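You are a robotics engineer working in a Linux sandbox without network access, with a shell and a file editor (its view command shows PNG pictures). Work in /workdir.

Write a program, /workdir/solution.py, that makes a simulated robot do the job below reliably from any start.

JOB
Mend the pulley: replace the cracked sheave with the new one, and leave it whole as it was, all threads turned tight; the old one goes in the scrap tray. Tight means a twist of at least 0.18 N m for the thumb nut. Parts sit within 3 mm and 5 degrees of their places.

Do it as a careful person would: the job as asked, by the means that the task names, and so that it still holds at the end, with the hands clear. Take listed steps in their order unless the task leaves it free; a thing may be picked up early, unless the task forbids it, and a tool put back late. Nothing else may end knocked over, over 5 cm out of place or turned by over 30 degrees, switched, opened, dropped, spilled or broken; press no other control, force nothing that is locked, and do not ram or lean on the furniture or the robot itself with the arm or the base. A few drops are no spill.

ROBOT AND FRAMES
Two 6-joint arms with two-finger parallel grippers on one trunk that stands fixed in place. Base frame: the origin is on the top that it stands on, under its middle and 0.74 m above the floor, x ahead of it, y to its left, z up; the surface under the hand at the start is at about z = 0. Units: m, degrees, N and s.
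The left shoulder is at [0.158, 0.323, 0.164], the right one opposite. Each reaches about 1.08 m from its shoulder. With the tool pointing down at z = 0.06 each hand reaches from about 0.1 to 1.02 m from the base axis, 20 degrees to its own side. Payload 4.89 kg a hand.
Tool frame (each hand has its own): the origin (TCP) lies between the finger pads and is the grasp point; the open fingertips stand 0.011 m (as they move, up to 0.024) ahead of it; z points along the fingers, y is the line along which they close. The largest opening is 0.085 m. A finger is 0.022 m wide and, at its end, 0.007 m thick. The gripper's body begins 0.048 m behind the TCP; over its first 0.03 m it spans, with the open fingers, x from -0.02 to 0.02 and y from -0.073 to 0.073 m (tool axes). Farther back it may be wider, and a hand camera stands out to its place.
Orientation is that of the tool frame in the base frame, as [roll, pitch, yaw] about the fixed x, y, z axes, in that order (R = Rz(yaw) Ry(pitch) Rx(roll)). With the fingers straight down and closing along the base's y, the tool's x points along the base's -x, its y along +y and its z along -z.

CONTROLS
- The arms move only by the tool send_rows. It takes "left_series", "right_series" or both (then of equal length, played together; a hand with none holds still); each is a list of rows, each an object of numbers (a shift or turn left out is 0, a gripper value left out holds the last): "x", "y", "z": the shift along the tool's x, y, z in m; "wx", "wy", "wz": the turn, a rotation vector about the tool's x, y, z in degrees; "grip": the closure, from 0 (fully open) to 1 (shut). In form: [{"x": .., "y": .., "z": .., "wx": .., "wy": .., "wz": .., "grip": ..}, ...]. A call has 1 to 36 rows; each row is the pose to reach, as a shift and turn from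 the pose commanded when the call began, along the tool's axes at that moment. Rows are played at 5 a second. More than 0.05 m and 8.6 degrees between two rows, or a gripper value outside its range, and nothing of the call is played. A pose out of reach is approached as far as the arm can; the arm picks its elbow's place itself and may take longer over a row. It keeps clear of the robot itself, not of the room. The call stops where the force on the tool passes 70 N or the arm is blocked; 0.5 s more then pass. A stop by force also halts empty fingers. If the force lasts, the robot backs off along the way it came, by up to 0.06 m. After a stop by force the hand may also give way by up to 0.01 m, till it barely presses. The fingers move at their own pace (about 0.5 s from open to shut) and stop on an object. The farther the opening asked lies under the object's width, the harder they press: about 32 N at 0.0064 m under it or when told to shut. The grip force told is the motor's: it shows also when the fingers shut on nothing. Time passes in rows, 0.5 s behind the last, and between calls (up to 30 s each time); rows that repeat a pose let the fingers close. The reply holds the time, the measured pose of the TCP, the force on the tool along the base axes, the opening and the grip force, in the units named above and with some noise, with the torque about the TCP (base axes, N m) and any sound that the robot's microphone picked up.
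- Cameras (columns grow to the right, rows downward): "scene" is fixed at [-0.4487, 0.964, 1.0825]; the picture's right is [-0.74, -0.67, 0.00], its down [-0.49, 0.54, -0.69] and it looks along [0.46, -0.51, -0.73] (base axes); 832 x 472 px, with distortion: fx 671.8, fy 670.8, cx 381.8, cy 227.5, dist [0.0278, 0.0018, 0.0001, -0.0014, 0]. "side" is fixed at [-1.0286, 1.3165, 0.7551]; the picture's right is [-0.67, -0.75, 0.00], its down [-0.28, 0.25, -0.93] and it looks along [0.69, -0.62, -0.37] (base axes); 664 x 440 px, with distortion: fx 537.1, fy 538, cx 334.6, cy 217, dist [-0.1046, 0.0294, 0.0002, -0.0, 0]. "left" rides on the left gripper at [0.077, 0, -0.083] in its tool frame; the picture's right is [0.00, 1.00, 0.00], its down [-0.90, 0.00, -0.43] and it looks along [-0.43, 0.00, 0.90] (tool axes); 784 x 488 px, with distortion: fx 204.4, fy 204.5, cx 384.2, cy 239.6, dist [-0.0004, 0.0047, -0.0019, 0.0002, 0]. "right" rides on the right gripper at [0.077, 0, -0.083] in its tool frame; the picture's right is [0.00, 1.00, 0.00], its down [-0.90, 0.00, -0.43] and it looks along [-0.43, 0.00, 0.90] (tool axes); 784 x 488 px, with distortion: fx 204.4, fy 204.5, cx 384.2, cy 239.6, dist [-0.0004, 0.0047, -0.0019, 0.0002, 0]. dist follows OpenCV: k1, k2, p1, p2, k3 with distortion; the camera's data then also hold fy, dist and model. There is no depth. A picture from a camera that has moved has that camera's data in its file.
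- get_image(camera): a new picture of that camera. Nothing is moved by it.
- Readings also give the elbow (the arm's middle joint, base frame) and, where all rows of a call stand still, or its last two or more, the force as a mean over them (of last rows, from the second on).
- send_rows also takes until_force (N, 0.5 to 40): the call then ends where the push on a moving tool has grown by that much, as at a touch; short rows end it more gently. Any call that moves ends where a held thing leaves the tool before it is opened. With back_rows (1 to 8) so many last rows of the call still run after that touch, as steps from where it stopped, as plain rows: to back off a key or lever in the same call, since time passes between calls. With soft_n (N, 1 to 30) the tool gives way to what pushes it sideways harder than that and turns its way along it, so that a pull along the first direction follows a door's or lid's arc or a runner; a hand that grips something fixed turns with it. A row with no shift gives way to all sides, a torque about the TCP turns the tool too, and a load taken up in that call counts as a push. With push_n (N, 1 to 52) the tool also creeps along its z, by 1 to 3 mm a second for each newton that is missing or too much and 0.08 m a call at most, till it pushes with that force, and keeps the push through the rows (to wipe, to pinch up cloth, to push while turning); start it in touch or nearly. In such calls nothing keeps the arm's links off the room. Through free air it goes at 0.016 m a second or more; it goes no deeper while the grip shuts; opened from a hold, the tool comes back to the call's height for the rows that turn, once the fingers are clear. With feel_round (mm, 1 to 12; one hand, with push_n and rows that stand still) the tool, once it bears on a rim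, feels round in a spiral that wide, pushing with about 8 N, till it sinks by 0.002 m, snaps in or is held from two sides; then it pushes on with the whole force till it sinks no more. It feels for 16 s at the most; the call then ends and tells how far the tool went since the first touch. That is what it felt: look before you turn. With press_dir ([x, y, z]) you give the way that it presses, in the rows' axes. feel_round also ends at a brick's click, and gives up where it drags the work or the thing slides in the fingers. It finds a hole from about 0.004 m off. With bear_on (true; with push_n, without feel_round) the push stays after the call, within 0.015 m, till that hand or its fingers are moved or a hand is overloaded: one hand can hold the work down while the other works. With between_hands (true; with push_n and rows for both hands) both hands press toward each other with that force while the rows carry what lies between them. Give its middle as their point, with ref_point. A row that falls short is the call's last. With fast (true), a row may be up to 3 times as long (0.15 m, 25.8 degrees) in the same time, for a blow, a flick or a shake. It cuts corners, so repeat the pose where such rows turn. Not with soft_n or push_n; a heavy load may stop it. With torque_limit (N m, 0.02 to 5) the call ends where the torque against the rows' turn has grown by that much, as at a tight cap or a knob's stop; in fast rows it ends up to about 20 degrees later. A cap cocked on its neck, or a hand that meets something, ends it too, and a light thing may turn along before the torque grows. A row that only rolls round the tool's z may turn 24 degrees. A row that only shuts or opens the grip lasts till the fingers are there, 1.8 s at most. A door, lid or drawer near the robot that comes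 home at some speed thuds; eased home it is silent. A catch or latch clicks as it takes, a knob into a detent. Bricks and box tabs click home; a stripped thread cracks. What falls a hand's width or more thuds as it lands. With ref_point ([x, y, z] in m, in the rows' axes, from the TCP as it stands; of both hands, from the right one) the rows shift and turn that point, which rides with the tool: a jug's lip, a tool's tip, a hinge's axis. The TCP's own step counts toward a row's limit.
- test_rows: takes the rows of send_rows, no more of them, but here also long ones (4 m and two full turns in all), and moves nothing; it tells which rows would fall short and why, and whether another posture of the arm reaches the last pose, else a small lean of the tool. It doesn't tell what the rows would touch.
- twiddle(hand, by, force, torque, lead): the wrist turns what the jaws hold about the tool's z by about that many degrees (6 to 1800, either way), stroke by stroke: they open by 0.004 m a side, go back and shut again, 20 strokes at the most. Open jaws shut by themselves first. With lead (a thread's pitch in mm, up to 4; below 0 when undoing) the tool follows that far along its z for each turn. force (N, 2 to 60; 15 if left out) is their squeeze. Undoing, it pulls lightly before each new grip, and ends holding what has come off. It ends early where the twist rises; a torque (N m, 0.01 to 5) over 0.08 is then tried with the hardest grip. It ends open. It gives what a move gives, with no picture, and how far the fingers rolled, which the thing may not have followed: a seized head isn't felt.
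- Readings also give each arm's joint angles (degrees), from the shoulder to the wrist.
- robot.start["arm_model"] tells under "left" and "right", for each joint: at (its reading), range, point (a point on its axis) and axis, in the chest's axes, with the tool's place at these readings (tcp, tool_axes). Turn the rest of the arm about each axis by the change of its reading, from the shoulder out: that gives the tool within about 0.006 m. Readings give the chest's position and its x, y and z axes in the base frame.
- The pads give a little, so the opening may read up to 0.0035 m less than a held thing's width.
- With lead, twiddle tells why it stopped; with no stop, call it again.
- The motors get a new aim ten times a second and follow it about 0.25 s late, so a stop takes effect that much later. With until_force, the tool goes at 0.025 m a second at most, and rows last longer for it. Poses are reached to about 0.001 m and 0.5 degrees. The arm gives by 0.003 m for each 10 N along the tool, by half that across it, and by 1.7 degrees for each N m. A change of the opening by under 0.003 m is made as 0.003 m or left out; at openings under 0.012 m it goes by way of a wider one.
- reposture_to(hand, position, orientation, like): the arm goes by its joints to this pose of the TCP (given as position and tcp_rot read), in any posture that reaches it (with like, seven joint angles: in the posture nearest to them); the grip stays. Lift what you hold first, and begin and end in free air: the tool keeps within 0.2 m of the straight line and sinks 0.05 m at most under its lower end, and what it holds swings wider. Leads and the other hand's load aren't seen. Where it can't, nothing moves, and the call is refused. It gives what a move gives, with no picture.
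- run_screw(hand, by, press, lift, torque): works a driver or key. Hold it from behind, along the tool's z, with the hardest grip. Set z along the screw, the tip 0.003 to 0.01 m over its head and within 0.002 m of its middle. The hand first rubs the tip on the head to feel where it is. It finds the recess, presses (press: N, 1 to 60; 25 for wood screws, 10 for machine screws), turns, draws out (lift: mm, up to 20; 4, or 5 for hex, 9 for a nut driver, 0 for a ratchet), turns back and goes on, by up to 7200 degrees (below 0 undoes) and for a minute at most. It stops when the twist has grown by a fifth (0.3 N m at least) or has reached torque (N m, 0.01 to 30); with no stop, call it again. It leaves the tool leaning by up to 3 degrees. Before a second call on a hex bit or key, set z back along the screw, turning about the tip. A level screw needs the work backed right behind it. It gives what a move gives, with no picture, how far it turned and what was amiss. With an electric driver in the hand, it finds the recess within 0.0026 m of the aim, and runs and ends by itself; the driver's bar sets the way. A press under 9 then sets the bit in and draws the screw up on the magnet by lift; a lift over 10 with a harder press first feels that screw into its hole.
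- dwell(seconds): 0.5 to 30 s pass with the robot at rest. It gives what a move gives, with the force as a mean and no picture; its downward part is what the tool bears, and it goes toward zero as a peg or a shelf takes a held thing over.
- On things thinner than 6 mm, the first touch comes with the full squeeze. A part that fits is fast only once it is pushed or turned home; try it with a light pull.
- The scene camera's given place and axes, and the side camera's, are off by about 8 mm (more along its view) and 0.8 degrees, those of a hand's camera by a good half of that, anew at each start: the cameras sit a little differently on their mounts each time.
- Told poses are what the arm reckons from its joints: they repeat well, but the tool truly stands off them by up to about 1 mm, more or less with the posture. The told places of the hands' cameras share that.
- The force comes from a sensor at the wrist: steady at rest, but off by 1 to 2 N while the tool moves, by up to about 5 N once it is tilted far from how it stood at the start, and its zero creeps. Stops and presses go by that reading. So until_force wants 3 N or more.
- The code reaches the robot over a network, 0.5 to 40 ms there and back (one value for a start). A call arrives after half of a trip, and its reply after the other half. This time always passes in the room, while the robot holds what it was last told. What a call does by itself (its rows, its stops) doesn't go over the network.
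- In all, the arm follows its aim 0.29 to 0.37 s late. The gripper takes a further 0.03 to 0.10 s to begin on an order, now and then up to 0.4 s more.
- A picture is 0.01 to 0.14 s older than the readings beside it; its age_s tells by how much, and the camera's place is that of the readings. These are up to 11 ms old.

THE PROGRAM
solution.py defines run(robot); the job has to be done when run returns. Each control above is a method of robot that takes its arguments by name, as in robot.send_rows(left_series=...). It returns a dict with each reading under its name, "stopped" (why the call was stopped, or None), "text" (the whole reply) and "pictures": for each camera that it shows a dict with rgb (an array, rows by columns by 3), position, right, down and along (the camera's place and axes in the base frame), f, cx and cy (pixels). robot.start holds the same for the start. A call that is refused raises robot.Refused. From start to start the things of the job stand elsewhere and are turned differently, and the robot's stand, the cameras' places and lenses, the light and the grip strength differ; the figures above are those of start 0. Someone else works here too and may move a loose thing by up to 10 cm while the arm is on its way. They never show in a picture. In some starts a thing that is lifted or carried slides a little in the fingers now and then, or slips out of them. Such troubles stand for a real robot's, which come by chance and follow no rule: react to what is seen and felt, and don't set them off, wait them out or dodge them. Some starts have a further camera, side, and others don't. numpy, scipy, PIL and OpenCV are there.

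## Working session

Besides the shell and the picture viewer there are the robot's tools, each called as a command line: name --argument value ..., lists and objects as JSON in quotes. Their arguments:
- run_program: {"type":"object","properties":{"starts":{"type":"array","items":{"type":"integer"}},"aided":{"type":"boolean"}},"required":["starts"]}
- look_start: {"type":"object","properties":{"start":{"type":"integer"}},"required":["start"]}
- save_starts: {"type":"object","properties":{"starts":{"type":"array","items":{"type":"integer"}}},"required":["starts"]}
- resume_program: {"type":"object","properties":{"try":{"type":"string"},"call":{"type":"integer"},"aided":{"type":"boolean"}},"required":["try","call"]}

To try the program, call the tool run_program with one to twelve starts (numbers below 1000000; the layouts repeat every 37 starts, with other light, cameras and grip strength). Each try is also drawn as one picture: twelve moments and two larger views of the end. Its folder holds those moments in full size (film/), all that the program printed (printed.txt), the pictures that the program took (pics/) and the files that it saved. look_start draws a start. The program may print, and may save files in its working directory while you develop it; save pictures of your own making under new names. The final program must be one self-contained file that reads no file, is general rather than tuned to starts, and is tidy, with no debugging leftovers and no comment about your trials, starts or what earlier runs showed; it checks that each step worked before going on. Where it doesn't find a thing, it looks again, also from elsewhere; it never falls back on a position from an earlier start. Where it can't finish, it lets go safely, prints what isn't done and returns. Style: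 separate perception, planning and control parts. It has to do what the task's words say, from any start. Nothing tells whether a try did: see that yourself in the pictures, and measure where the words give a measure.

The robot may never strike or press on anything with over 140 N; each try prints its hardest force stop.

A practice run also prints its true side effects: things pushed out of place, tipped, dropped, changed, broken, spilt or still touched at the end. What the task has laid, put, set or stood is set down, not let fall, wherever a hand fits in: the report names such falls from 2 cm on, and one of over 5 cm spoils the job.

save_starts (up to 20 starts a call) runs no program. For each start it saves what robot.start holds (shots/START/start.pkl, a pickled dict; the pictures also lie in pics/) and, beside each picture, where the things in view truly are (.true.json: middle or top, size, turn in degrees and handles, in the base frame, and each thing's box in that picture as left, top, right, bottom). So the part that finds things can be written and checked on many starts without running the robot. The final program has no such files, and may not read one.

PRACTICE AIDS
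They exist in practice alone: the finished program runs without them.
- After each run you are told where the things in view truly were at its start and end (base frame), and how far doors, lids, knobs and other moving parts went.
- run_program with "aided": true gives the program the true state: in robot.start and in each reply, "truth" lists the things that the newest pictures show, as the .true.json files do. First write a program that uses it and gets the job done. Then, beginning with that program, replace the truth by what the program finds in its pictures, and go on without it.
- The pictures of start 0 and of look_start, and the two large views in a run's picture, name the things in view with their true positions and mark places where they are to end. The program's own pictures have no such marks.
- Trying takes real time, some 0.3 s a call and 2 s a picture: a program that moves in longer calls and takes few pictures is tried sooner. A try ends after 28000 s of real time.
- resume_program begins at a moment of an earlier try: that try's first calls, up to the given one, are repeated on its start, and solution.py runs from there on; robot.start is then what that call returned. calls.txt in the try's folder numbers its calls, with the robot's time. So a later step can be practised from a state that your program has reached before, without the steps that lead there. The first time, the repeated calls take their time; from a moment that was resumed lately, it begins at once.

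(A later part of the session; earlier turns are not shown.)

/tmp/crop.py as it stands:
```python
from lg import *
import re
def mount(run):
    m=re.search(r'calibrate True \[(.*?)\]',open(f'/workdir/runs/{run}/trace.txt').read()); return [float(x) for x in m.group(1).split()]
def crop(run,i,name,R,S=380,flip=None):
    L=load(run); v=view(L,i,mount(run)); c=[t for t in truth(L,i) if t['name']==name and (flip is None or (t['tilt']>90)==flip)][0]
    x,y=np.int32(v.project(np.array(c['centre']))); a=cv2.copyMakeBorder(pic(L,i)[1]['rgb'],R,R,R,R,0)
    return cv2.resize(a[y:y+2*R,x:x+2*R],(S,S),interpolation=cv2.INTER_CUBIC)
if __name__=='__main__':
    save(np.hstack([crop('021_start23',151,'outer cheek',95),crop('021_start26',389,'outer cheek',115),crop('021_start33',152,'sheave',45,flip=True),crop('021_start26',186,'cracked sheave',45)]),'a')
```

```bash
cd /workdir; ls; wc -l src/*.py; cat build.sh; cat /tmp/reg.py; cat /tmp/lg.py
```

```text
build.sh
dev
pics
runs
shots
solution.py
src
start0
   281 src/a_base.py
   579 src/b_vision.py
   504 src/c_plan.py
   145 src/d_control.py
   656 src/e_task.py
  2165 total
#!/bin/bash
cd /workdir/src
cat $(ls [a-e]_*.py) > /tmp/sol.py
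if [ "$1" = dev ]; then cat /tmp/sol.py ../dev/hook.py > ../solution.py; fi
if [ "$1" = final ]; then cp /tmp/sol.py ../solution.py; fi
if [ "$1" = inject ]; then cat /tmp/sol.py ../dev/hook.py ../dev/inject.py > ../solution.py; fi
# regression of the nut fits on logged pictures: old against new model
import sys,glob,re,importlib
from lg import *
import sol_old, sol as new
from crop import mount
def cases(pats):
    for d in sorted(sum((glob.glob(f'/workdir/runs/{p}_start*') for p in pats),[])):
        run=d.split('/')[-1]; L=load(run); m=mount(run)
        for i,(n,r) in enumerate(L):
            if n=='get_image' and 'right' in r['pictures'] and i>25: yield run,L,i,m
if __name__=='__main__':
  rng=np.random.default_rng(0); rows=[]
  for run,L,i,m in cases(['021','020']):
    T=truth(L,i); v=None
    for t in T:
        if t['name']=='thumb nut' and t['foot_top_z'][0]<.005 and t['tilt'] in (0,180):
            v=v or view(L,i,m); c=np.array(t['centre'])
            d=np.linalg.norm(v.pose[:3,3]-c); px=v.project(c)
            ob=np.degrees(np.arccos((v.pose[2,3]-c[2])/d))
            if d>.2 or ob>42 or not v.shows((px+np.array([(x,y) for x in(-14,14) for y in(-14,14)]))[None]).all(): continue
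            if any(np.linalg.norm(np.array(o['centre'][:2])-c[:2])<.07 and o['name'] in('outer cheek','middle plate','pulley shell') for o in T): continue
            g=flat(*(c[:2]+rng.normal(0,.001,2)),t['foot_top_z'][0]); row=[t['tilt'],ob]
            for M,guess in ((sol_old,g),(new,g),(new,g@Part('n','nut',0,0).upset((1,0,0),180))):
                b=M.Body('nut',guess,ON_TABLE); e=M.fit([v],[b],[b],(6,4,2.5,1.5))
                mid=carry(b.pose,(0,0,.0065)); r=misfit(e[0]); sc=np.mean(e[0].weights*np.exp(-.5*(r/.4)**2))
                row+=[*(mid[:2]-c[:2])*1e3,(mid[2]-.0065-t['foot_top_z'][0])*1e3,b.support,sc]
            rows.append(row)
  R=np.array(rows); np.save('R.npy',R); U=R[R[:,0]==0]; print(len(U),len(R)-len(U))
  for k,n in enumerate(('old','new','flipped')):
    A=U[:,2+5*k:7+5*k]; print(n,'xy rms',np.sqrt((A[:,:2]**2).sum(1).mean()).round(2),'z',A[:,2].mean().round(2),A[:,2].std().round(2),'support',np.percentile(A[:,3],[0,5,50]).round(2))
  for n,X in (('upright',U),('flipped',R[R[:,0]==180])):
    print(n,'support up-flip',np.percentile(X[:,10]-X[:,15],[0,2,10,50,90,100]).round(2),'score',np.percentile(X[:,11]-X[:,16],[0,2,10,50,90,100]).round(2))
import pickle,sys,cv2,numpy as np
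sys.path.insert(0,'/tmp')
from sol import *
np.set_printoptions(precision=4,suppress=True,linewidth=200)
def load(run): return pickle.load(open(f'/workdir/runs/{run}/log.pkl','rb'))
def pic(L,i):
    c,p=next(iter(L[i][1]['pictures'].items())); return c,{**p,'rgb':cv2.imdecode(p['rgb'],1)}
def view(L,i,mount=(0,)*6):
    c,p=pic(L,i); r=L[i][1]
    if c in('scene','side'): return View(p)
    m=Body("camera", CAMERA_MOUNT, (0.004, 0.004, 0.004, 0.5, 0.5, 0.5)); m.offset=np.array(mount)/[1e3,1e3,1e3,57.3,57.3,57.3]
    j=i
    while c+'_position' not in L[j][1]: j-=1
    r=L[j][1]
    return View(p,frame(r[c+'_position'],Rotation.from_euler('xyz',r[c+'_tcp_rot'],degrees=True).as_matrix()),m,r[c+'_opening'])
def truth(L,i):
    t=L[i][1]['truth']; return t['things'] if isinstance(t,dict) else t
def save(img,name): cv2.imwrite(f'/tmp/v/{name}.png',np.uint8(np.clip(img,0,255))[...,::-1])
```

```bash
cd /workdir; cat src/a_base.py
```

```text
"""Mend the pulley: change its cracked sheave for the new one and scrap the old one.

The file has five parts: geometry and the model of the things, perception, planning,
control, and the job itself. Units are metres, degrees, newtons and newton metres.
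"""
import heapq
import itertools
from collections import namedtuple
from contextlib import suppress
from functools import partial

import cv2
import numpy as np
from scipy.spatial.transform import Rotation


# ======================================================================================
# Geometry and the model of the things
# ======================================================================================

UP = np.array([0.0, 0.0, 1.0])


class Trouble(Exception):
    """A step that can't be done; the text says which."""


def frame(position=(0, 0, 0), rotation=None):
    pose = np.eye(4)
    pose[:3, 3] = position
    if rotation is not None:
        pose[:3, :3] = rotation
    return pose


def turn(axis, degrees):
    return Rotation.from_euler(axis, degrees, degrees=True).as_matrix()


def flat(x, y, z, yaw=0.0):
    """The pose of a thing that lies level."""
    return frame((x, y, z), turn("z", yaw))


def twist(six):
    """The pose given by a shift and a rotation vector in radians."""
    return frame(six[:3], Rotation.from_rotvec(six[3:]).as_matrix())


def inverse(pose):
    return frame(-pose[:3, :3].T @ pose[:3, 3], pose[:3, :3].T)


def carry(pose, points):
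    return np.asarray(points) @ pose[:3, :3].T + pose[:3, 3]


def shifted(pose, by):
    """The pose moved along the base axes."""
    return frame(pose[:3, 3] + by, pose[:3, :3])


def at_height(pose, z):
    return shifted(pose, (z - pose[2, 3]) * UP)


def swung(pose, centre, degrees):
    """The pose turned about the upright through a point."""
    return flat(*centre[:2], 0, degrees) @ frame((-centre[0], -centre[1], 0)) @ pose


def yaw_of(pose):
    return np.degrees(np.arctan2(pose[1, 0], pose[0, 0]))


def wrap(degrees, period=360.0):
    return (degrees + period / 2) % period - period / 2


def apart(a, b):
    """The level distance between two poses."""
    return float(np.hypot(*(a[:2, 3] - b[:2, 3])))


def tilt_of(pose):
    return np.degrees(np.arccos(np.clip(pose[2, 2], -1, 1)))


def angle_between(a, b):
    return np.degrees(Rotation.from_matrix(a[:3, :3].T @ b[:3, :3]).magnitude())


def pointing_down(yaw, tilt=0.0):
    """Tool axes with the camera on the side away from yaw; tilt leans the tips toward yaw."""
    return turn("z", yaw) @ np.diag([-1.0, 1.0, -1.0]) @ turn("y", -tilt)


# An upright prism whose outline lies `radius` from a stretch of the x axis, x -/+ half.
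# Each mark is a circle on its faces: (x, radius, stuff inside).
Solid = namedtuple("Solid", "stuff x half radius bottom top marks", defaults=((),))

MAT_TOP, MAT_HALF = 0.003, (0.11, 0.18)
WALL_AHEAD, EDGE_RIGHT = 0.43, 0.61  # from the middle of the mat, at the least
WALL_BEYOND = 0.08  # from the table's right edge to the wall
TRAY_TOP, TRAY_FLOOR, TRAY_HALF = 0.030, 0.004, (0.065, 0.055)
LEAFLET_HALF, LEAFLET_TOP, LEAFLET_LEAN, LEAFLET_DEPTH = 0.21, 0.265, 0.165, 0.195
PLATE_HALF, PLATE_RADIUS, PLATE_TOP, SPACER_TOP = 0.036, 0.028, 0.009, 0.024
SHEAVE_RADIUS, SHEAVE_TOP = 0.026, 0.014
NUT_RADIUS, NUT_TOP, NUT_HUB, NUT_PITCH = 0.013, 0.013, 0.0045, 0.001
THREAD = 0.0057  # a nut that is only laid on its stud stands this high over its seat
STUDS, STUD_TOP, AXLE_TOP, EYE_X = (-0.046, 0.046), 0.069, 0.057, 0.085


def plate(marks=()):
    return Solid("wood", 0, PLATE_HALF, PLATE_RADIUS, 0, PLATE_TOP, marks)


def spacers(bored):
    return [Solid("wood", x, 0, 0.012, PLATE_TOP, SPACER_TOP, ((x, 0.0036, "hole"),) * bored) for x in STUDS]


def pin(x, radius, bottom, top):
    """A steel pin; lower down it mirrors the wood and gives no edge."""
    return [Solid("mirror", x, 0, radius, bottom, top - 0.011), Solid("steel", x, 0, radius, top - 0.011, top)]


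def sheave(stuff):
    return [Solid(stuff, 0, 0, SHEAVE_RADIUS - 0.0002, 0, SHEAVE_TOP, ((0, 0.0099, "brass"), (0, 0.006, "hole")))]


AXLE_HOLE, NUT_BORE = (0, 0.0055, "hole"), (0, 0.0032, "hole")
SHAPES = {
    "shell": [plate(), *spacers(False), *pin(0, 0.0039, PLATE_TOP, AXLE_TOP),
              *(solid for x in STUDS for solid in pin(x, 0.0027, SPACER_TOP, STUD_TOP - 0.0007))],
    "middle plate": [plate((AXLE_HOLE,)), *spacers(True)],
    "cheek": [plate((AXLE_HOLE, *((x, 0.0036, "hole") for x in STUDS)))],
    "sheave": sheave("white"),
    "cracked sheave": sheave("olive"),
    "nut": [Solid("brass", 0, 0, NUT_RADIUS - 0.0004, NUT_HUB, NUT_TOP, (NUT_BORE,)),
            Solid("brass", 0, 0, 0.0063, 0, NUT_HUB, (NUT_BORE,))],
}
PLATES = ("shell", "middle plate", "cheek")


class Part:
    """A part of the pulley. `place` is "pulley", "loose", "hand", "tray" or "lost".

    It is `fallen` from a slip till a hand has set it down again, and `askew` if it is loose
    and doesn't lie flat and upright on the table. A nut is `threaded` unless it only lies on its stud.
    """

    def __init__(self, name, shape, x, z, place="pulley"):
        self.name, self.shape, self.place = name, shape, place
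        self.seat = flat(x, 0, z)
        self.raised = 0.0
        self.pose = None
        self.fallen, self.askew, self.threaded = False, False, shape == "nut"

    @property
    def is_plate(self):
        return self.shape in PLATES

    @property
    def width(self):
        return 2 * (PLATE_RADIUS if self.is_plate else NUT_RADIUS if self.shape == "nut" else SHEAVE_RADIUS)

    @property
    def height(self):
        return max(solid.top for solid in SHAPES[self.shape])

    def discs(self):
        """The outline as discs in the part's own frame: x, y, z, radius."""
        xs = np.linspace(-PLATE_HALF, PLATE_HALF, 5) if self.is_plate else [0.0]
        return np.array([(x, 0, 0, self.width / 2) for x in xs])

    def upset(self, axis, degrees):
        """The part's own frame turned about a level line through its middle."""
        middle = frame(self.height / 2 * UP)
        return middle @ twist(np.append(np.zeros(3), np.radians(degrees) * np.asarray(axis))) @ inverse(middle)

    def heights(self, pose):
        """How low and how high the part reaches at this pose."""
        lean = np.sin(np.radians(tilt_of(pose)))
        heights = [carry(pose, (solid.x + side * solid.half, 0, z))[2] + rim * solid.radius * lean
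                   for solid in SHAPES[self.shape] for z in (solid.bottom, solid.top) for side in (-1, 1) for rim in (-1, 1)]
        return min(heights), max(heights)


class Bench:
    """What is known of the things on the table."""

    def __init__(self):
        self.mat = self.leaflet = self.walls = self.tray = self.pulley = None
        self.layers = [Part("lower sheave", "cracked sheave", 0, PLATE_TOP),
                       Part("middle plate", "middle plate", 0, SPACER_TOP),
                       Part("upper sheave", "sheave", 0, SPACER_TOP + PLATE_TOP),
                       Part("outer cheek", "cheek", 0, 2 * SPACER_TOP)]
        self.nuts = [Part(f"{name} thumb nut", "nut", x, 2 * SPACER_TOP + PLATE_TOP)
                     for name, x in zip(("first", "second"), STUDS)]
        self.spare = Part("new sheave", "sheave", 0, PLATE_TOP, "loose")
        self.parts = [*self.layers, self.spare, *self.nuts]

    def at(self, *places):
        return [part for part in self.parts if part.place in places and (part.pose is not None or part.place == "pulley")]

    def plate_levels(self):
        """The heights of the undersides of the plates now in the pulley, over its foot."""
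        return sorted([0.0] + [part.seat[2, 3] for part in self.at("pulley") if part.is_plate])

    def mat_margin(self, points):
        """How far inside the mat's edge each point lies; below zero it is outside."""
        local = carry(inverse(self.mat), points)
        return np.min(np.subtract(MAT_HALF, np.abs(local[..., :2])), -1)

    def in_tray(self, point):
        return self.tray is not None and all(np.abs(carry(inverse(self.tray), (*point[:2], 0))[:2]) < TRAY_HALF)

    def ground(self, point):
        if self.in_tray(point):
            return TRAY_FLOOR
        return MAT_TOP if self.mat is None or self.mat_margin(np.append(point[:2], 0)) > 0 else 0.0

    def posts(self, without=()):
        """The loose things as upright cylinders: x, y, radius, top.

        The pulley has a "shroud" as high as its pins and the tray a "lid", unless these are left out.
        """
        posts = [np.zeros((0, 4))]

        def add(pose, points, radius, top):
            posts.append([(*carry(pose, (x, y, 0))[:2], radius, pose[2, 3] + top) for x, y in points])

        def add_solids(pose, shape):
            for solid in SHAPES[shape]:
                xs = solid.x + np.linspace(-solid.half, solid.half, 5 if solid.half else 1)
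                add(pose, [(x, 0) for x in xs], solid.radius, solid.top)

        if self.pulley is not None and "pulley" not in without:
            add(self.pulley, [(-EYE_X, 0), (EYE_X, 0)], 0.021, PLATE_TOP)
            if "shroud" in without:
                add_solids(self.pulley, "shell")
                for part in self.at("pulley"):
                    add_solids(shifted(self.pulley @ part.seat, part.raised * UP), part.shape)
            else:
                top = STUD_TOP + 0.001 + max(nut.raised for nut in self.nuts)
                add(self.pulley, [(x, 0) for x in np.linspace(-PLATE_HALF, PLATE_HALF, 5)], PLATE_RADIUS + 0.001, top)
        if self.tray is not None and "lid" in without:
            rim = [np.multiply(TRAY_HALF, point) for t in np.linspace(-1, 1, 12) for point in ((t, -1), (t, 1), (-1, t), (1, t))]
            add(self.tray, rim, 0.005, TRAY_TOP)
        elif self.tray is not None:
            cover = [(x, y) for x in np.linspace(-0.05, 0.05, 4) for y in np.linspace(-0.04, 0.04, 4)]
            add(self.tray, cover, 0.021, TRAY_TOP)
        for part in self.at("loose"):
            if part not in without:
                add(part.pose, part.discs()[:, :2], part.width / 2, part.heights(part.pose)[1] - part.pose[2, 3])
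        return np.vstack(posts)


class Body:
    """A rigid thing. Its pose is `rest` in its parent's frame, moved by `offset`.

    `play` tells how far each of the six numbers of the offset may be expected to go.
    """

    def __init__(self, shape, rest, play, parent=None):
        self.shape, self.solids = shape, SHAPES.get(shape, [])
        self.rest, self.parent = rest, parent
        self.play = np.array(play, float) * [1, 1, 1, *[np.pi / 180] * 3]
        if self.solids and shape not in PLATES:
            self.play[5] = 1e-6  # the turn of a round thing about its axis can't be seen
        self.offset = np.zeros(6)
        self.support = 0.0
        self.seen = 0

    @property
    def pose(self):
        own = self.rest @ twist(self.offset)
        return own if self.parent is None else self.parent.pose @ own

    def chain(self):
        return [self] + ([] if self.parent is None else self.parent.chain())
```

```bash
cd /workdir; cat src/b_vision.py | head -330
```

```text
# ======================================================================================
# Perception
# ======================================================================================

CAMERA_MOUNT = frame((0.077, 0.0, -0.0824),
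                     np.array([[0.0, -0.9026, -0.4305], [1.0, 0.0, 0.0], [0.0, -0.4305, 0.9026]]))

# The mix of red, green and blue that is greater in the first stuff than in the second.
WARM, BRIGHT, YELLOW = (1.0, 0.0, -1.0), (0.4, 0.4, 0.4), (-1.3, 1.9, -0.6)
CONTRAST = {
    ("wood", "ground"): WARM, ("wood", "steel"): WARM, ("wood", "hole"): (1.0, 0.3, -0.3),
    ("wood", "olive"): (1.0, 0.0, 0.0),
    ("brass", "ground"): WARM, ("brass", "steel"): WARM, ("brass", "white"): WARM,
    ("brass", "hole"): (0.7, 0.6, -0.3), ("brass", "olive"): (0.6, 0.6, 0.0),
    ("brass", "wood"): YELLOW,
    ("white", "ground"): BRIGHT, ("white", "wood"): (0.0, 0.2, 1.0), ("white", "olive"): BRIGHT,
    ("olive", "ground"): (0.0, 1.6, -1.6),
    ("brass", "knurl"): (0.0, 1.0, -0.3), ("knurl", "ground"): WARM, ("white", "groove"): BRIGHT,
}
STUFFS = ["ground", "hole", "wood", "brass", "steel", "white", "olive", "knurl", "groove", "mirror"]
FLANKS = {"brass": "knurl", "white": "groove", "olive": "groove"}
MIXES = np.zeros((len(STUFFS), len(STUFFS), 3))
for (_more, _less), _mix in CONTRAST.items():
    MIXES[STUFFS.index(_more), STUFFS.index(_less)] = _mix
    MIXES[STUFFS.index(_less), STUFFS.index(_more)] = np.negative(_mix)


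def finger_tip(opening):
    """How far the fingertips stand ahead of the TCP at this opening."""
    swing = 0.0375 - (0.085 - opening) / 2
    return 0.0105 + np.sqrt(0.0571 ** 2 - swing ** 2) - 0.043


def box_corners(*spans):
    return np.array(list(itertools.product(*spans)))


def balance_white(rgb):
    """The picture with its colour cast taken out, judged by its greyest parts."""
    image = np.asarray(rgb, np.float32)
    pixels = cv2.resize(image, None, fx=0.125, fy=0.125, interpolation=cv2.INTER_AREA).reshape(-1, 3)
    pixels = pixels[(pixels.min(1) > 35) & (pixels.max(1) < 245)]
    if len(pixels) < 50:
        return image
    hue = np.log(pixels / pixels[:, 1:2])
    cast = np.array([0.06, 0.0, -0.1])
    for width in (0.15, 0.08, 0.05, 0.04):
        weight = np.exp(-0.5 * ((hue - cast) ** 2).sum(1) / width ** 2) + 1e-9
        cast = weight @ hue / weight.sum()
    return image * np.exp(-cast).astype(np.float32)


class View:
    """A picture and where it was taken from. For a hand's camera that is tool and mount."""

    def __init__(self, picture, tool=None, mount=None, opening=None):
        self.image = balance_white(picture["rgb"])
        self.focal = np.array([picture["f"], picture.get("fy", picture["f"])])
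        self.centre = np.array([picture["cx"], picture["cy"]])
        self.dist = list(picture.get("dist", [0.0] * 5))
        axes = np.array([picture[name] for name in ("right", "down", "along")]).T
        self.told = frame(picture["position"], axes)
        self.tool, self.mount = tool, mount
        self.clear = np.ones(self.image.shape[:2], np.uint8)
        if tool is not None:
            self.mask_gripper(opening)

    @property
    def pose(self):
        return self.told if self.tool is None else self.tool @ self.mount.pose

    def project(self, points):
        """Pixels of base-frame points; those outside the lens's field land far off."""
        local = carry(inverse(self.pose), points)
        x, y = np.moveaxis(local[..., :2] / np.maximum(local[..., 2:], 1e-3), -1, 0)
        r2 = x * x + y * y
        k1, k2, p1, p2, k3 = self.dist
        gain = 1 + r2 * (k1 + r2 * (k2 + r2 * k3))
        bent = np.stack([x * gain + 2 * p1 * x * y + p2 * (r2 + 2 * x * x),
                         y * gain + 2 * p2 * x * y + p1 * (r2 + 2 * y * y)], -1)
        field = 1.3 * ((self.centre / self.focal) ** 2).sum()
        return np.where((r2 < field)[..., None], bent * self.focal + self.centre, -1e4)

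    def mask_gripper(self, opening):
        tip, inner = finger_tip(opening), opening / 2
        blocks = [box_corners((-0.022, 0.022), (-0.04, 0.04), (-0.066, -0.054))]
        for side in (-1, 1):
            pad = box_corners((-0.0125, 0.0125), (side * (inner - 0.0005), side * (inner + 0.009)),
                              (tip - 0.04, tip + 0.001))
            knuckle = box_corners((-0.016, 0.016), (side * inner, side * (inner + 0.024)),
                                  (tip - 0.05, tip - 0.03))
            root = box_corners((-0.021, 0.021), (side * 0.005, side * 0.075), (-0.066, -0.056))
            blocks += [np.vstack([pad, knuckle]), np.vstack([knuckle, root])]
        for block in blocks:
            local = carry(inverse(self.mount.pose), block)
            pixels = local[:, :2] / np.maximum(local[:, 2:], 0.005) * self.focal + self.centre
            cv2.fillConvexPoly(self.clear, cv2.convexHull(np.int32(np.round(pixels))), 0)
        self.clear = cv2.erode(self.clear, np.ones((5, 5), np.uint8))

    def sample(self, pixels, image=None):
        return cv2.remap(self.image if image is None else image, np.float32(pixels), None,
                         cv2.INTER_LINEAR, borderMode=cv2.BORDER_CONSTANT)

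    def shows(self, pixels):
        return self.sample(pixels, self.clear * np.uint8(255)) == 255


# ---- Fitting bodies to the edges in pictures -----------------------------------------

def outline(x, half, radius, step):
    """Points round a stadium in its plane, and the outward normals there."""
    angles = (np.arange(n := max(16, 2 * int(np.pi * radius / step))) + 0.5) * 2 * np.pi / n + np.pi / 2
    normals = np.stack([np.cos(angles), np.sin(angles), 0 * angles], 1)
    points = radius * normals + np.outer(x + half * np.sign(normals[:, 0]), (1, 0, 0))
    if half:
        along = np.linspace(x - half, x + half, int(2 * half / step))
        for side in (-1, 1):
            points = np.vstack([points, np.outer(along, (1, 0, 0)) + (0, side * radius, 0)])
            normals = np.vstack([normals, np.tile((0, side, 0), (len(along), 1))])
    return points, normals


def entry_depth(solid, eye, rays):
    """How far along each ray the solid begins, in its own frame; inf where it is missed."""
    rays = np.where(np.abs(rays) < 1e-9, 1e-9, rays)

    def slab(axis, low, high):
        a, b = (low - eye[axis]) / rays[:, axis], (high - eye[axis]) / rays[:, axis]
        return np.minimum(a, b), np.maximum(a, b)

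    spans = []
    for x in {solid.x - solid.half, solid.x + solid.half}:
        start = eye[:2] - (x, 0)
        a, b = (rays[:, :2] ** 2).sum(1), rays[:, :2] @ start
        square = b * b - a * (start @ start - solid.radius ** 2)
        root = np.sqrt(np.maximum(square, 0))
        spans.append((np.where(square > 0, (-b - root) / a, np.inf), (-b + root) / a))
    if solid.half:
        (x0, x1), (y0, y1) = slab(0, solid.x - solid.half, solid.x + solid.half), slab(1, -solid.radius, solid.radius)
        spans.append((np.maximum(x0, y0), np.minimum(x1, y1)))
    z0, z1 = slab(2, solid.bottom, solid.top)
    depths = [np.where(np.maximum(a, z0) < np.minimum(b, z1), np.maximum(a, z0), np.inf) for a, b in spans]
    return np.min(depths, 0)


def first_hit(bodies, eye, targets):
    """The stuff that is seen toward each target, and its depth (1 is at the target)."""
    depth, stuff = np.full(len(targets), np.inf), np.zeros(len(targets), int)
    for body in bodies:
        back = inverse(body.pose)
        own_eye = carry(back, eye)
        rays = carry(back, targets) - own_eye
        for solid in body.solids:
            entry = entry_depth(solid, own_eye, rays)
            hit = (entry < depth) & (entry > 0)
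            depth[hit], stuff[hit] = entry[hit], STUFFS.index(solid.stuff)
            spot = own_eye + rays * np.where(hit, entry, 0)[:, None]
            on_face = hit & ((spot[:, 2] > solid.top - 1e-5) | (spot[:, 2] < solid.bottom + 1e-5))
            if solid.stuff in FLANKS:
                stuff[hit & ~on_face] = STUFFS.index(FLANKS[solid.stuff])
            for x, radius, inside in solid.marks:
                stuff[on_face & (np.hypot(spot[:, 0] - x, spot[:, 1]) < radius)] = STUFFS.index(inside)
    return stuff, depth


def intrudes(body, others):
    """Whether a body reaches well into any of the others."""
    solid = body.solids[0]
    rim, _ = outline(solid.x, solid.half, solid.radius - 0.005, 0.006)
    points = carry(body.pose, np.vstack([rim, rim * 0.6]) + (solid.bottom + solid.top) / 2 * UP)
    for other in others:
        x, y, z = carry(inverse(other.pose), points).T
        for solid in other.solids:
            aside = np.hypot(np.maximum(np.abs(x - solid.x) - solid.half, 0), y)
            if solid.radius > 0.01 and np.any((aside < solid.radius) & (z > solid.bottom) & (z < solid.top)):
                return True
    return False


def contour(body, eye, step):
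    """Points of a body's silhouettes and marks in its frame, with tangents and normals."""
    eye = carry(inverse(body.pose), eye)
    pieces = []
    for solid in body.solids:
        points, normals = outline(solid.x, solid.half, solid.radius, step)
        facing = ((eye - points) * normals).sum(1) > 0
        for z, side in ((solid.top, 1), (solid.bottom, -1)):
            in_sight = side * (eye[2] - z) > 0
            seen = facing | in_sight
            pieces.append((points[seen] + z * UP, np.cross(UP, normals[seen]), normals[seen] + side * UP))
            for x, radius, _ in solid.marks * bool(in_sight):
                ring, outward = outline(x, 0, radius, step)
                pieces.append((ring + z * UP, np.cross(UP, outward), outward))
        toward = eye[:2] - (solid.x, 0)
        if not solid.half and np.hypot(*toward) > 3 * solid.radius:
            heights = np.arange(solid.bottom + step, solid.top - step / 2, step)
            for side in (-1, 1):
                angle = np.arctan2(*toward[::-1]) + side * np.arccos(solid.radius / np.hypot(*toward))
                normal = np.array([np.cos(angle), np.sin(angle), 0])
                points = (solid.x, 0, 0) + solid.radius * normal + np.outer(heights, UP)
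                pieces.append((points, np.tile(UP, (len(points), 1)), np.tile(normal, (len(points), 1))))
    return [np.vstack(column) for column in zip(*pieces)]


Edges = namedtuple("Edges", "view body points normals pixels weights")


def match_edges(view, body, scene, reach):
    """Find the body's visible edges in the picture, up to `reach` pixels from where they are due."""
    eye, pose = view.pose[:3, 3], body.pose
    pixel_size = np.linalg.norm(eye - pose[:3, 3]) / view.focal[0]
    own, tangents, outward = contour(body, eye, 2.0 * pixel_size)
    points, tangents, outward = carry(pose, own), tangents @ pose[:3, :3].T, outward @ pose[:3, :3].T
    sight = points - eye
    across = np.cross(sight, tangents)
    across *= (np.sign((across * outward).sum(1)) / (np.linalg.norm(across, axis=1) + 1e-12))[:, None]
    across *= np.linalg.norm(sight, axis=1)[:, None] / view.focal[0]
    probes = np.vstack([points + k * across for k in (-1.2, -0.2, 0.2, 1.2)])
    stuff, depth = (a.reshape(4, -1) for a in first_hit(scene, eye, probes))
    mixes = MIXES[stuff[1], stuff[2]]
    due = view.project(points)
    along = view.project(points + 1e-4 * tangents) - due
    along /= np.linalg.norm(along, axis=1)[:, None] + 1e-12
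    normals = along[:, ::-1] * (1, -1)
    normals *= np.sign((normals * (view.project(points + across) - due)).sum(1))[:, None]
    keep = ((stuff[0] == stuff[1]) & (stuff[2] == stuff[3]) & mixes.any(1)
            & (depth[1:3].min(0) > 0.985) & (depth[1] < 1.05))
    keep &= view.shows(due[:, None] + normals[:, None] * np.array([[-2.0], [2.0]])).all(1)
    own, due, along, normals, mixes = (a[keep] for a in (own, due, along, normals, mixes))
    if not len(own):
        return Edges(view, body, own, normals, due, np.zeros(0))

    steps = np.arange(-reach - 1.5, reach + 1.6, 0.5)
    line = due[:, None] + normals[:, None] * steps[:, None]
    colours = sum(view.sample(line + k * along[:, None]) for k in (-0.8, 0, 0.8)) / 3
    profile = cv2.GaussianBlur(np.einsum("nkc,nc->nk", colours, mixes), (5, 1), 1.0, sigmaY=0.01)
    fall = (profile[:, :-4] - profile[:, 4:]) / 2
    steps = steps[2:-2]
    peak = (fall[:, 1:-1] >= fall[:, :-2]) & (fall[:, 1:-1] > fall[:, 2:])
    best = np.argmax(peak * fall[:, 1:-1] * np.exp(-0.5 * (steps[1:-1] / reach) ** 2), 1) + 1
    rows = np.arange(len(own))
    before, here, after = (fall[rows, best + k] for k in (-1, 0, 1))
    found = steps[best] + np.clip(0.25 * (before - after) / np.minimum(before - 2 * here + after, -1e-6), -0.5, 0.5)
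    weights = peak[rows, best - 1] * np.clip((here - 2.5) / 8, 0, 1)
    return Edges(view, body, own, normals, due + normals * found[:, None], weights)


def misfit(edges):
    """How far each edge lies outside its model, in pixels."""
    due = edges.view.project(carry(edges.body.pose, edges.points))
    return ((edges.pixels - due) * edges.normals).sum(1)


def refine(matches, free, spread):
    """One robust Gauss-Newton step on the offsets of the free bodies."""
    column = {body: slice(6 * i, 6 * i + 6) for i, body in enumerate(free)}
    prior = np.concatenate([body.play for body in free]) ** -2
    hessian, gradient = np.diag(prior), -prior * np.concatenate([body.offset for body in free])
    for edges in matches:
        view, points = edges.view, carry(edges.body.pose, edges.points)
        due, errors = view.project(points), misfit(edges)
        slope = np.stack([((view.project(points + 1e-5 * axis) - due) * edges.normals).sum(1) / 1e-5
                          for axis in np.eye(3)], 1)
        jacobian = np.zeros((len(points), len(prior)))
        for body, sign in [(b, 1) for b in edges.body.chain()] + [(view.mount, -1)]:
            if body in column:
                pose = view.pose if body is view.mount else body.pose
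                moment = np.cross(points - pose[:3, 3], slope)
                jacobian[:, column[body]] = sign * np.hstack([slope @ pose[:3, :3], moment @ pose[:3, :3]])
        weights = edges.weights / (1 + (errors / spread) ** 2) ** 2
        hessian += jacobian.T @ (jacobian * weights[:, None])
        gradient += jacobian.T @ (weights * errors)
    step = np.linalg.solve(hessian, gradient)
    for body, where in column.items():
        body.offset = body.offset + step[where]


def fit(views, scene, free, reaches=(5, 3, 2, 1.5)):
    """Move the free bodies till the scene's edges lie on those of the pictures.

    Leaves in each body how many edge points were in sight and the share of them found.
    """
    moving = [body for body in scene if any(link in free for link in body.chain())]
    for reach in reaches:
        matches = [match_edges(view, body, scene, reach) for view in views for body in moving]
        for spread in (reach, reach / 2, reach / 2):
            refine(matches, free, spread)
    for body in moving:
        found = np.concatenate([(np.abs(misfit(e)) < 0.9) & (e.weights > 0.1) for e in matches if e.body is body])
        body.seen, body.support = len(found), found.sum() / max(len(found), 1)
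    return matches


# ---- Seeking things anywhere in a picture --------------------------------------------

# A shade of the picture is greater at the inner points than at the outer ones.
Probe = namedtuple("Probe", "shade inner outer")
Sighting = namedtuple("Sighting", "score x y yaw")


def shades(view):
    """Four measures of each pixel, scaled so that a clear edge is a step of one or more."""
    red, green, blue = np.moveaxis(cv2.GaussianBlur(view.image, (0, 0), 0.7), 2, 0)
    total, light = red + green + blue + 40, np.log(green + blue + 20) / 0.22
    return {"warm": np.clip(np.minimum(red - blue, 3.5 * (green - blue)) / total, 0, 0.3) / 0.13,
            "red": np.clip((red + blue - 2 * green) / total, 0, 0.4) / 0.2,
            "light": light, "dark": -light}


def rings(shade, inner, outer, z, half=0.0):
    """A probe between two stadium outlines (circles, if half is 0) at a height."""
    points, normals = outline(0, half, 0.02, 0.009)
    core = points - 0.02 * normals + z * UP
    return Probe(shade, core + inner * normals, core + outer * normals)


def border(shade, corners, gap, sides=range(4)):
    """A probe across the sides of a flat four-sided figure."""
    corners = np.array(corners, float)
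    inner, outer = [], []
    for i in sides:
        a, b, c = (corners[(i + k) % 4] for k in range(3))
        inward = gap * (c - b) / np.linalg.norm(c - b)
        points = np.linspace(a, b, 14)[1:-1]
        inner.append(points + inward)
        outer.append(points - inward)
    return Probe(shade, np.vstack(inner), np.vstack(outer))
```

```bash
cd /workdir; sed -n 331,600p src/b_vision.py
```

```text
def oblong(half, z):
    return [(sx * half[0], sy * half[1], z) for sx, sy in ((-1, -1), (-1, 1), (1, 1), (1, -1))]


def probes_for(shape, z):
    """The probes for a part whose underside is at height z."""
    top = z + SHAPES[shape][0].top
    if shape in PLATES:
        probe = rings("warm", PLATE_RADIUS - 0.004, PLATE_RADIUS + 0.004, top, PLATE_HALF)
        off_sheave = np.abs(probe.inner[:, 0]) > 0.015
        return [Probe("warm", probe.inner[off_sheave], probe.outer[off_sheave])]
    if shape == "nut":
        return [rings("warm", 0.009, 0.018, top), rings("warm", 0.009, 0.022, top), rings("light", 0.008, 0, top)]
    if shape == "sheave":
        return [rings("warm", 0.008, 0.015, top), rings("warm", 0.008, 0.021, top),
                rings("light", 0.021, 0.031, top), rings("light", 0.016, 0.002, top)]
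    return [rings("light", 0.008, 0.015, top), rings("warm", 0.008, 0.02, top), rings("warm", 0.021, 0.032, top)]


def on_edge(part):
    """The pose of a part that stands on its edge on the mat, leaning unless it is a nut; and its probes."""
    pose = part.upset((1, 0, 0), 90 if part.shape == "nut" else 62)
    pose = shifted(pose, (MAT_TOP - part.heights(pose)[0]) * UP)
    if part.shape == "nut":
        return pose, [rings("warm", 0.002, 0.019, MAT_TOP + NUT_RADIUS)]
    posed = [(probe.shade, carry(pose, probe.inner), carry(pose, probe.outer)) for probe in probes_for(part.shape, 0)]
    for _, *both in posed:
        for points in both:
            points[:, 2] = np.round(points[:, 2] / 0.005) * 0.005
    return pose, [Probe(*probe) for probe in posed]


MAT_PROBES = [border("dark", oblong(MAT_HALF, MAT_TOP), 0.006)]
EDGE_PROBES = [border("warm", [(-0.3, 0, 0), (0.3, 0, 0), (0.3, -1, 0), (-0.3, -1, 0)], 0.01, [0])]
TRAY_PROBES = [border("red", oblong(TRAY_HALF, TRAY_TOP), 0.005)]
LEAFLET_FACE = [(LEAFLET_LEAN, -LEAFLET_HALF, LEAFLET_TOP), (0, -LEAFLET_HALF, 0),
                (0, LEAFLET_HALF, 0), (LEAFLET_LEAN, LEAFLET_HALF, LEAFLET_TOP)]
LEAFLET_PROBES = [border("light", LEAFLET_FACE, 0.006, [1]), border("light", LEAFLET_FACE, 0.006, [0, 2])]


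def seek(views, probes, centre, span, yaws=(0,), cell=0.002, count=4):
    """The places within `span` of `centre` where the probes answer best, best first."""
    reach = int(max(np.hypot(*p.outer[:, :2].T).max() for p in probes) / cell) + 8
    size = 2 * int(span / cell) + 1
    line = (np.arange(size + 2 * reach) - reach - size // 2) * cell
    plane = np.stack(np.meshgrid(centre[0] + line, centre[1] + line, [0.0], indexing="ij"), -1)[:, :, 0]
    scores = np.zeros((len(yaws), size, size), np.float32)
    for view in views:
        images, levels = shades(view), {}

        def window(shade, point):
            key = (shade, round(point[2], 3))
            if key not in levels:
                pixels = view.project(plane + key[1] * UP)
                levels[key] = np.where(view.shows(pixels), view.sample(pixels, images[shade]), np.nan)
            i, j = np.round(point[:2] / cell).astype(int) + reach
            return levels[key][i:i + size, j:j + size]

        for k, yaw in enumerate(yaws):
            spin = turn("z", yaw).T
            for probe in probes:
                for inner, outer in zip(probe.inner @ spin, probe.outer @ spin):
                    step = window(probe.shade, inner) - window(probe.shade, outer)
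                    step = np.where(step == step, np.clip(step, -1, 1), 0)
                    scores[k] += step / (len(views) * len(probes) * len(probe.inner))
    # A saturated answer is a plateau; smoothing puts the peak in its middle.
    scores = np.array([cv2.GaussianBlur(score, (0, 0), 0.8) for score in scores])
    best, which, found = scores.max(0), scores.argmax(0), []
    for _ in range(count):
        i, j = np.unravel_index(best.argmax(), best.shape)
        found.append(Sighting(float(best[i, j]), *plane[i + reach, j + reach, :2], yaws[which[i, j]]))
        cv2.circle(best, (int(j), int(i)), int(0.02 / cell), -1, -1)
    return found


# ---- Reading the things' poses from pictures -----------------------------------------

FIXED = (1e-6,) * 6
ON_PINS = (0.0006, 0.0006, 0.0002, 0.05, 0.05, 0.6)
ON_THREAD = (0.0002, 0.0002, 0.0005, 0.05, 0.05, 0.05)
ON_TABLE = (0.02, 0.02, 0.001, 0.2, 0.2, 10)
ANY_HEIGHT = (0.02, 0.02, 0.012, 0.5, 0.5, 10)
ANYHOW = (0.02, 0.02, 0.02, 15, 15, 10)


class Perception:
    """Finds the things in views, and notes on the bench where they are."""

    def __init__(self, bench):
        self.bench = bench

    def stack(self, pose, play=ON_TABLE):
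        """The pulley as it now is: its shell, and a body for each part in it."""
        shell = Body("shell", pose, play)
        bodies = {"shell": shell}
        for part in self.bench.at("pulley"):
            seat = shifted(part.seat, part.raised * UP)
            bodies[part] = Body(part.shape, seat, ON_THREAD if part.shape == "nut" else ON_PINS, shell)
        return bodies

    def backdrop(self, without=None):
        """Bodies for what may hide a thing or lie behind it."""
        bodies = [Body(part.shape, part.pose, FIXED) for part in self.bench.at("loose") if part is not without]
        if self.bench.pulley is not None and without != "pulley":
            bodies += self.stack(self.bench.pulley).values()
        return bodies

    def taken(self, sighting, without):
        """Whether something else is known to lie at that place."""
        others = [part.pose for part in self.bench.at("loose", "tray") if part is not without]
        if without != "pulley" and self.bench.pulley is not None:
            others += [self.bench.pulley @ part.seat for part in self.bench.at("pulley")] + [self.bench.pulley]
        return any(apart(pose, flat(sighting.x, sighting.y, 0)) < 0.015 for pose in others)

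    def room(self, views):
        """Find the mat, the leaflet and the walls ahead and to the right."""
        mat = seek(views, MAT_PROBES, (0.25, 0.1), 0.24, np.arange(-12, 13, 2), 0.004, 1)[0]
        if mat.score < 0.3:
            return False
        beyond = (mat.x + MAT_HALF[0] + 0.165, mat.y)
        leaflet = seek(views, LEAFLET_PROBES, beyond, 0.15, np.arange(-14, 15, 2), 0.005, 1)[0]
        if leaflet.score < 0.2:
            return False
        edge = seek(views, EDGE_PROBES, (mat.x + 0.1, mat.y - EDGE_RIGHT), 0.06, cell=0.004, count=1)[0]
        self.bench.walls = mat.x + WALL_AHEAD, (edge.y if edge.score > 0.3 else mat.y - EDGE_RIGHT) - WALL_BEYOND
        self.bench.mat = flat(mat.x, mat.y, 0, mat.yaw)
        self.bench.leaflet = flat(leaflet.x, leaflet.y, 0, leaflet.yaw)
        return True

    def tray(self, view, centre, span):
        tray = seek([view], TRAY_PROBES, centre, span, np.arange(0, 180, 5), 0.003, 1)[0]
        if tray.score > 0.45:
            self.bench.tray = flat(tray.x, tray.y, 0, tray.yaw)
        return tray.score > 0.45

    def pulley(self, view, centre, span, play=ON_TABLE, also=()):
        """Find the pulley; gives its bodies and their edges, or None. `also` is fitted with it."""
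        bench = self.bench
        level = bench.plate_levels()[-1]
        known = 90.0 if bench.pulley is None else yaw_of(bench.pulley)
        guesses = [] if bench.pulley is None else [Sighting(1.0, *bench.pulley[:2, 3], known)]
        sightings = seek([view], probes_for("shell", MAT_TOP + level), centre, span, known + np.arange(-90, 90, 5))
        for sighting in [s for s in sightings if s.score > 0.3 and not self.taken(s, "pulley")] + guesses:
            foot = bench.ground((sighting.x, sighting.y))
            bodies = self.stack(flat(sighting.x, sighting.y, foot, sighting.yaw), play)
            free = [*bodies.values(), *also]
            edges = fit([view], free + self.backdrop("pulley"), free, (7, 4, 2.5, 1.5))
            top = max((b for b in bodies.values() if b.shape in PLATES), key=lambda b: b.pose[2, 3])
            if top.support > 0.6 and top.seen > 25 and abs(bodies["shell"].offset[2]) < 0.003 + play[2]:
                self.note_pulley(bodies)
                return bodies, edges
        return None

    def note_pulley(self, bodies):
        pose = bodies["shell"].pose
        self.bench.pulley = flat(*pose[:3, 3], yaw_of(pose))
        for part in self.bench.at("pulley"):
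            part.pose = flat(*bodies[part].pose[:3, 3], yaw_of(bodies[part].pose))

    def sightings(self, view, part, centre, span, height=MAT_TOP):
        """Likely places of a part that lies at this height."""
        known = 90.0 if part.pose is None else yaw_of(part.pose)
        yaws = known + np.arange(-90, 90, 5) if part.is_plate else (known,)
        found = seek([view], probes_for(part.shape, height), centre, span, yaws, count=6)
        return [s for s in found if s.score > 0.35 and (height > MAT_TOP or not self.taken(s, part))]

    def part(self, view, part, centre, span, play=ON_TABLE):
        """Find a part that lies flat on the table; gives its body and edges, or None."""
        for sighting in self.sightings(view, part, centre, span):
            foot = self.bench.ground((sighting.x, sighting.y))
            body = Body(part.shape, flat(sighting.x, sighting.y, foot, sighting.yaw), play)
            edges = fit([view], [body] + self.backdrop(part), [body], (6, 4, 2.5, 1.5))
            if body.support > 0.55 and body.seen > 15 and abs(body.offset[2]) < 0.004 + play[2]:
                part.pose, part.askew = flat(*body.pose[:3, 3], yaw_of(body.pose)), False
                return {part: body}, edges
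        return None

    def guesses(self, view, part, centre, span):
        """Poses from which to fit a part that may lie anyhow, the likelier ones first."""
        if part.askew:
            yield part.pose
        leans = [np.eye(4), *(part.upset(axis, degrees) for axis in np.eye(3)[:2] for degrees in (-22, 22))]
        for height in (MAT_TOP, 0.015, 0.037, 0.062):
            for sighting in self.sightings(view, part, centre, span, height)[:2]:
                yield from (flat(sighting.x, sighting.y, height, sighting.yaw) @ lean for lean in leans)
        pose, probes = on_edge(part)
        yaws, turns = ((0,), range(0, 360, 30)) if part.shape == "nut" else (range(0, 360, 5), (0,))
        for sighting in seek([view], probes, centre, span, yaws, count=5):
            if sighting.score > 0.25 and not self.taken(sighting, part):
                yield from (flat(sighting.x, sighting.y, 0, sighting.yaw + yaw) @ pose for yaw in turns)

    def part_anyhow(self, view, part, centre, span):
        """Find a part that may also lean on other things, lie on them or be upset; True if it is found."""
        others, guesses = self.backdrop(part), list(self.guesses(view, part, centre, span)) if part.askew else None
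        found = self.part(view, part, centre, span)
        if found and found[0][part].support > 0.78 and not part.fallen:
            return True

        def fitted(guess):
            body = Body(part.shape, guess, ANYHOW)
            fit([view], [body] + others, [body], (10, 7, 5, 3, 2, 1.5))
            sound = body.seen > 25 and part.heights(body.pose)[0] > -0.004 and not intrudes(body, others)
            return body.support * sound, body.pose

        support, pose = (found[0][part].support + 0.1, None) if found else (0.6, None)
        for guess in guesses or self.guesses(view, part, centre, span):
            if support < 0.9:
                support, pose = max((support, pose), fitted(guess), key=lambda fit: fit[0])
        if pose is not None:
            foot = self.bench.ground(pose[:2, 3])
            part.askew = bool(tilt_of(pose) > 5 or pose[2, 3] > foot + 0.004)
            part.pose = pose if part.askew else flat(*pose[:2, 3], foot, yaw_of(pose))
        return bool(found) or pose is not None

    def is_discoloured(self, view, sheave):
        """Whether a sheave's face has the cracked one's dull yellow instead of white."""
        ring, _ = outline(0, 0, 0.018, 0.003)
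        pixels = view.project(carry(sheave.pose, ring + SHEAVE_TOP * UP))[None]
        colours = view.sample(pixels)[view.shows(pixels)]
        return len(colours) > 10 and np.median(colours[:, 2] / (colours[:, 1] + 1)) < 0.7

    def in_hand(self, view, part, grip):
        """A body for the held part, which may have slid or swung between the pads."""
        slide = 0.001 if part.shape == "nut" else 0.003
        body = Body(part.shape, grip, (0.003, 0.0004, slide, 0.3, 4, 0.5), Body("tool", view.tool, FIXED))
        fit([view], [body] + self.backdrop(), [body], (6, 4, 2.5, 1.5))
        return body

    def calibrate(self, findings):
        """Fit a hand camera's mount to several views of one thing; False if they disagree.

        Each finding is a view with the bodies and edges that were found in it.
        """
        views, bodies = [view for view, _, _ in findings], findings[0][1]
        same = {body: bodies[key] for _, own, _ in findings for key, body in own.items()}
        edges = [e._replace(body=same[e.body]) for _, _, own in findings for e in own]
        mount = views[0].mount
        before, free = mount.offset, [*bodies.values(), mount]
        for body in bodies.values():
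            body.play[2] = min(body.play[2], 0.0007)
        for spread in (50, 50, 10, 4, 2):
            refine(edges, free, spread)
        edges = fit(views, list(bodies.values()), free, (2.5, 1.5))
        shares = [np.mean(np.concatenate([np.abs(misfit(e)) < 0.9 for e in edges if e.view is view])) for view in views]
        agreed = min(shares) > 0.6 and np.all(np.abs(mount.offset) < 3.5 * mount.play)
        if not agreed:
            mount.offset = before
        return agreed
```

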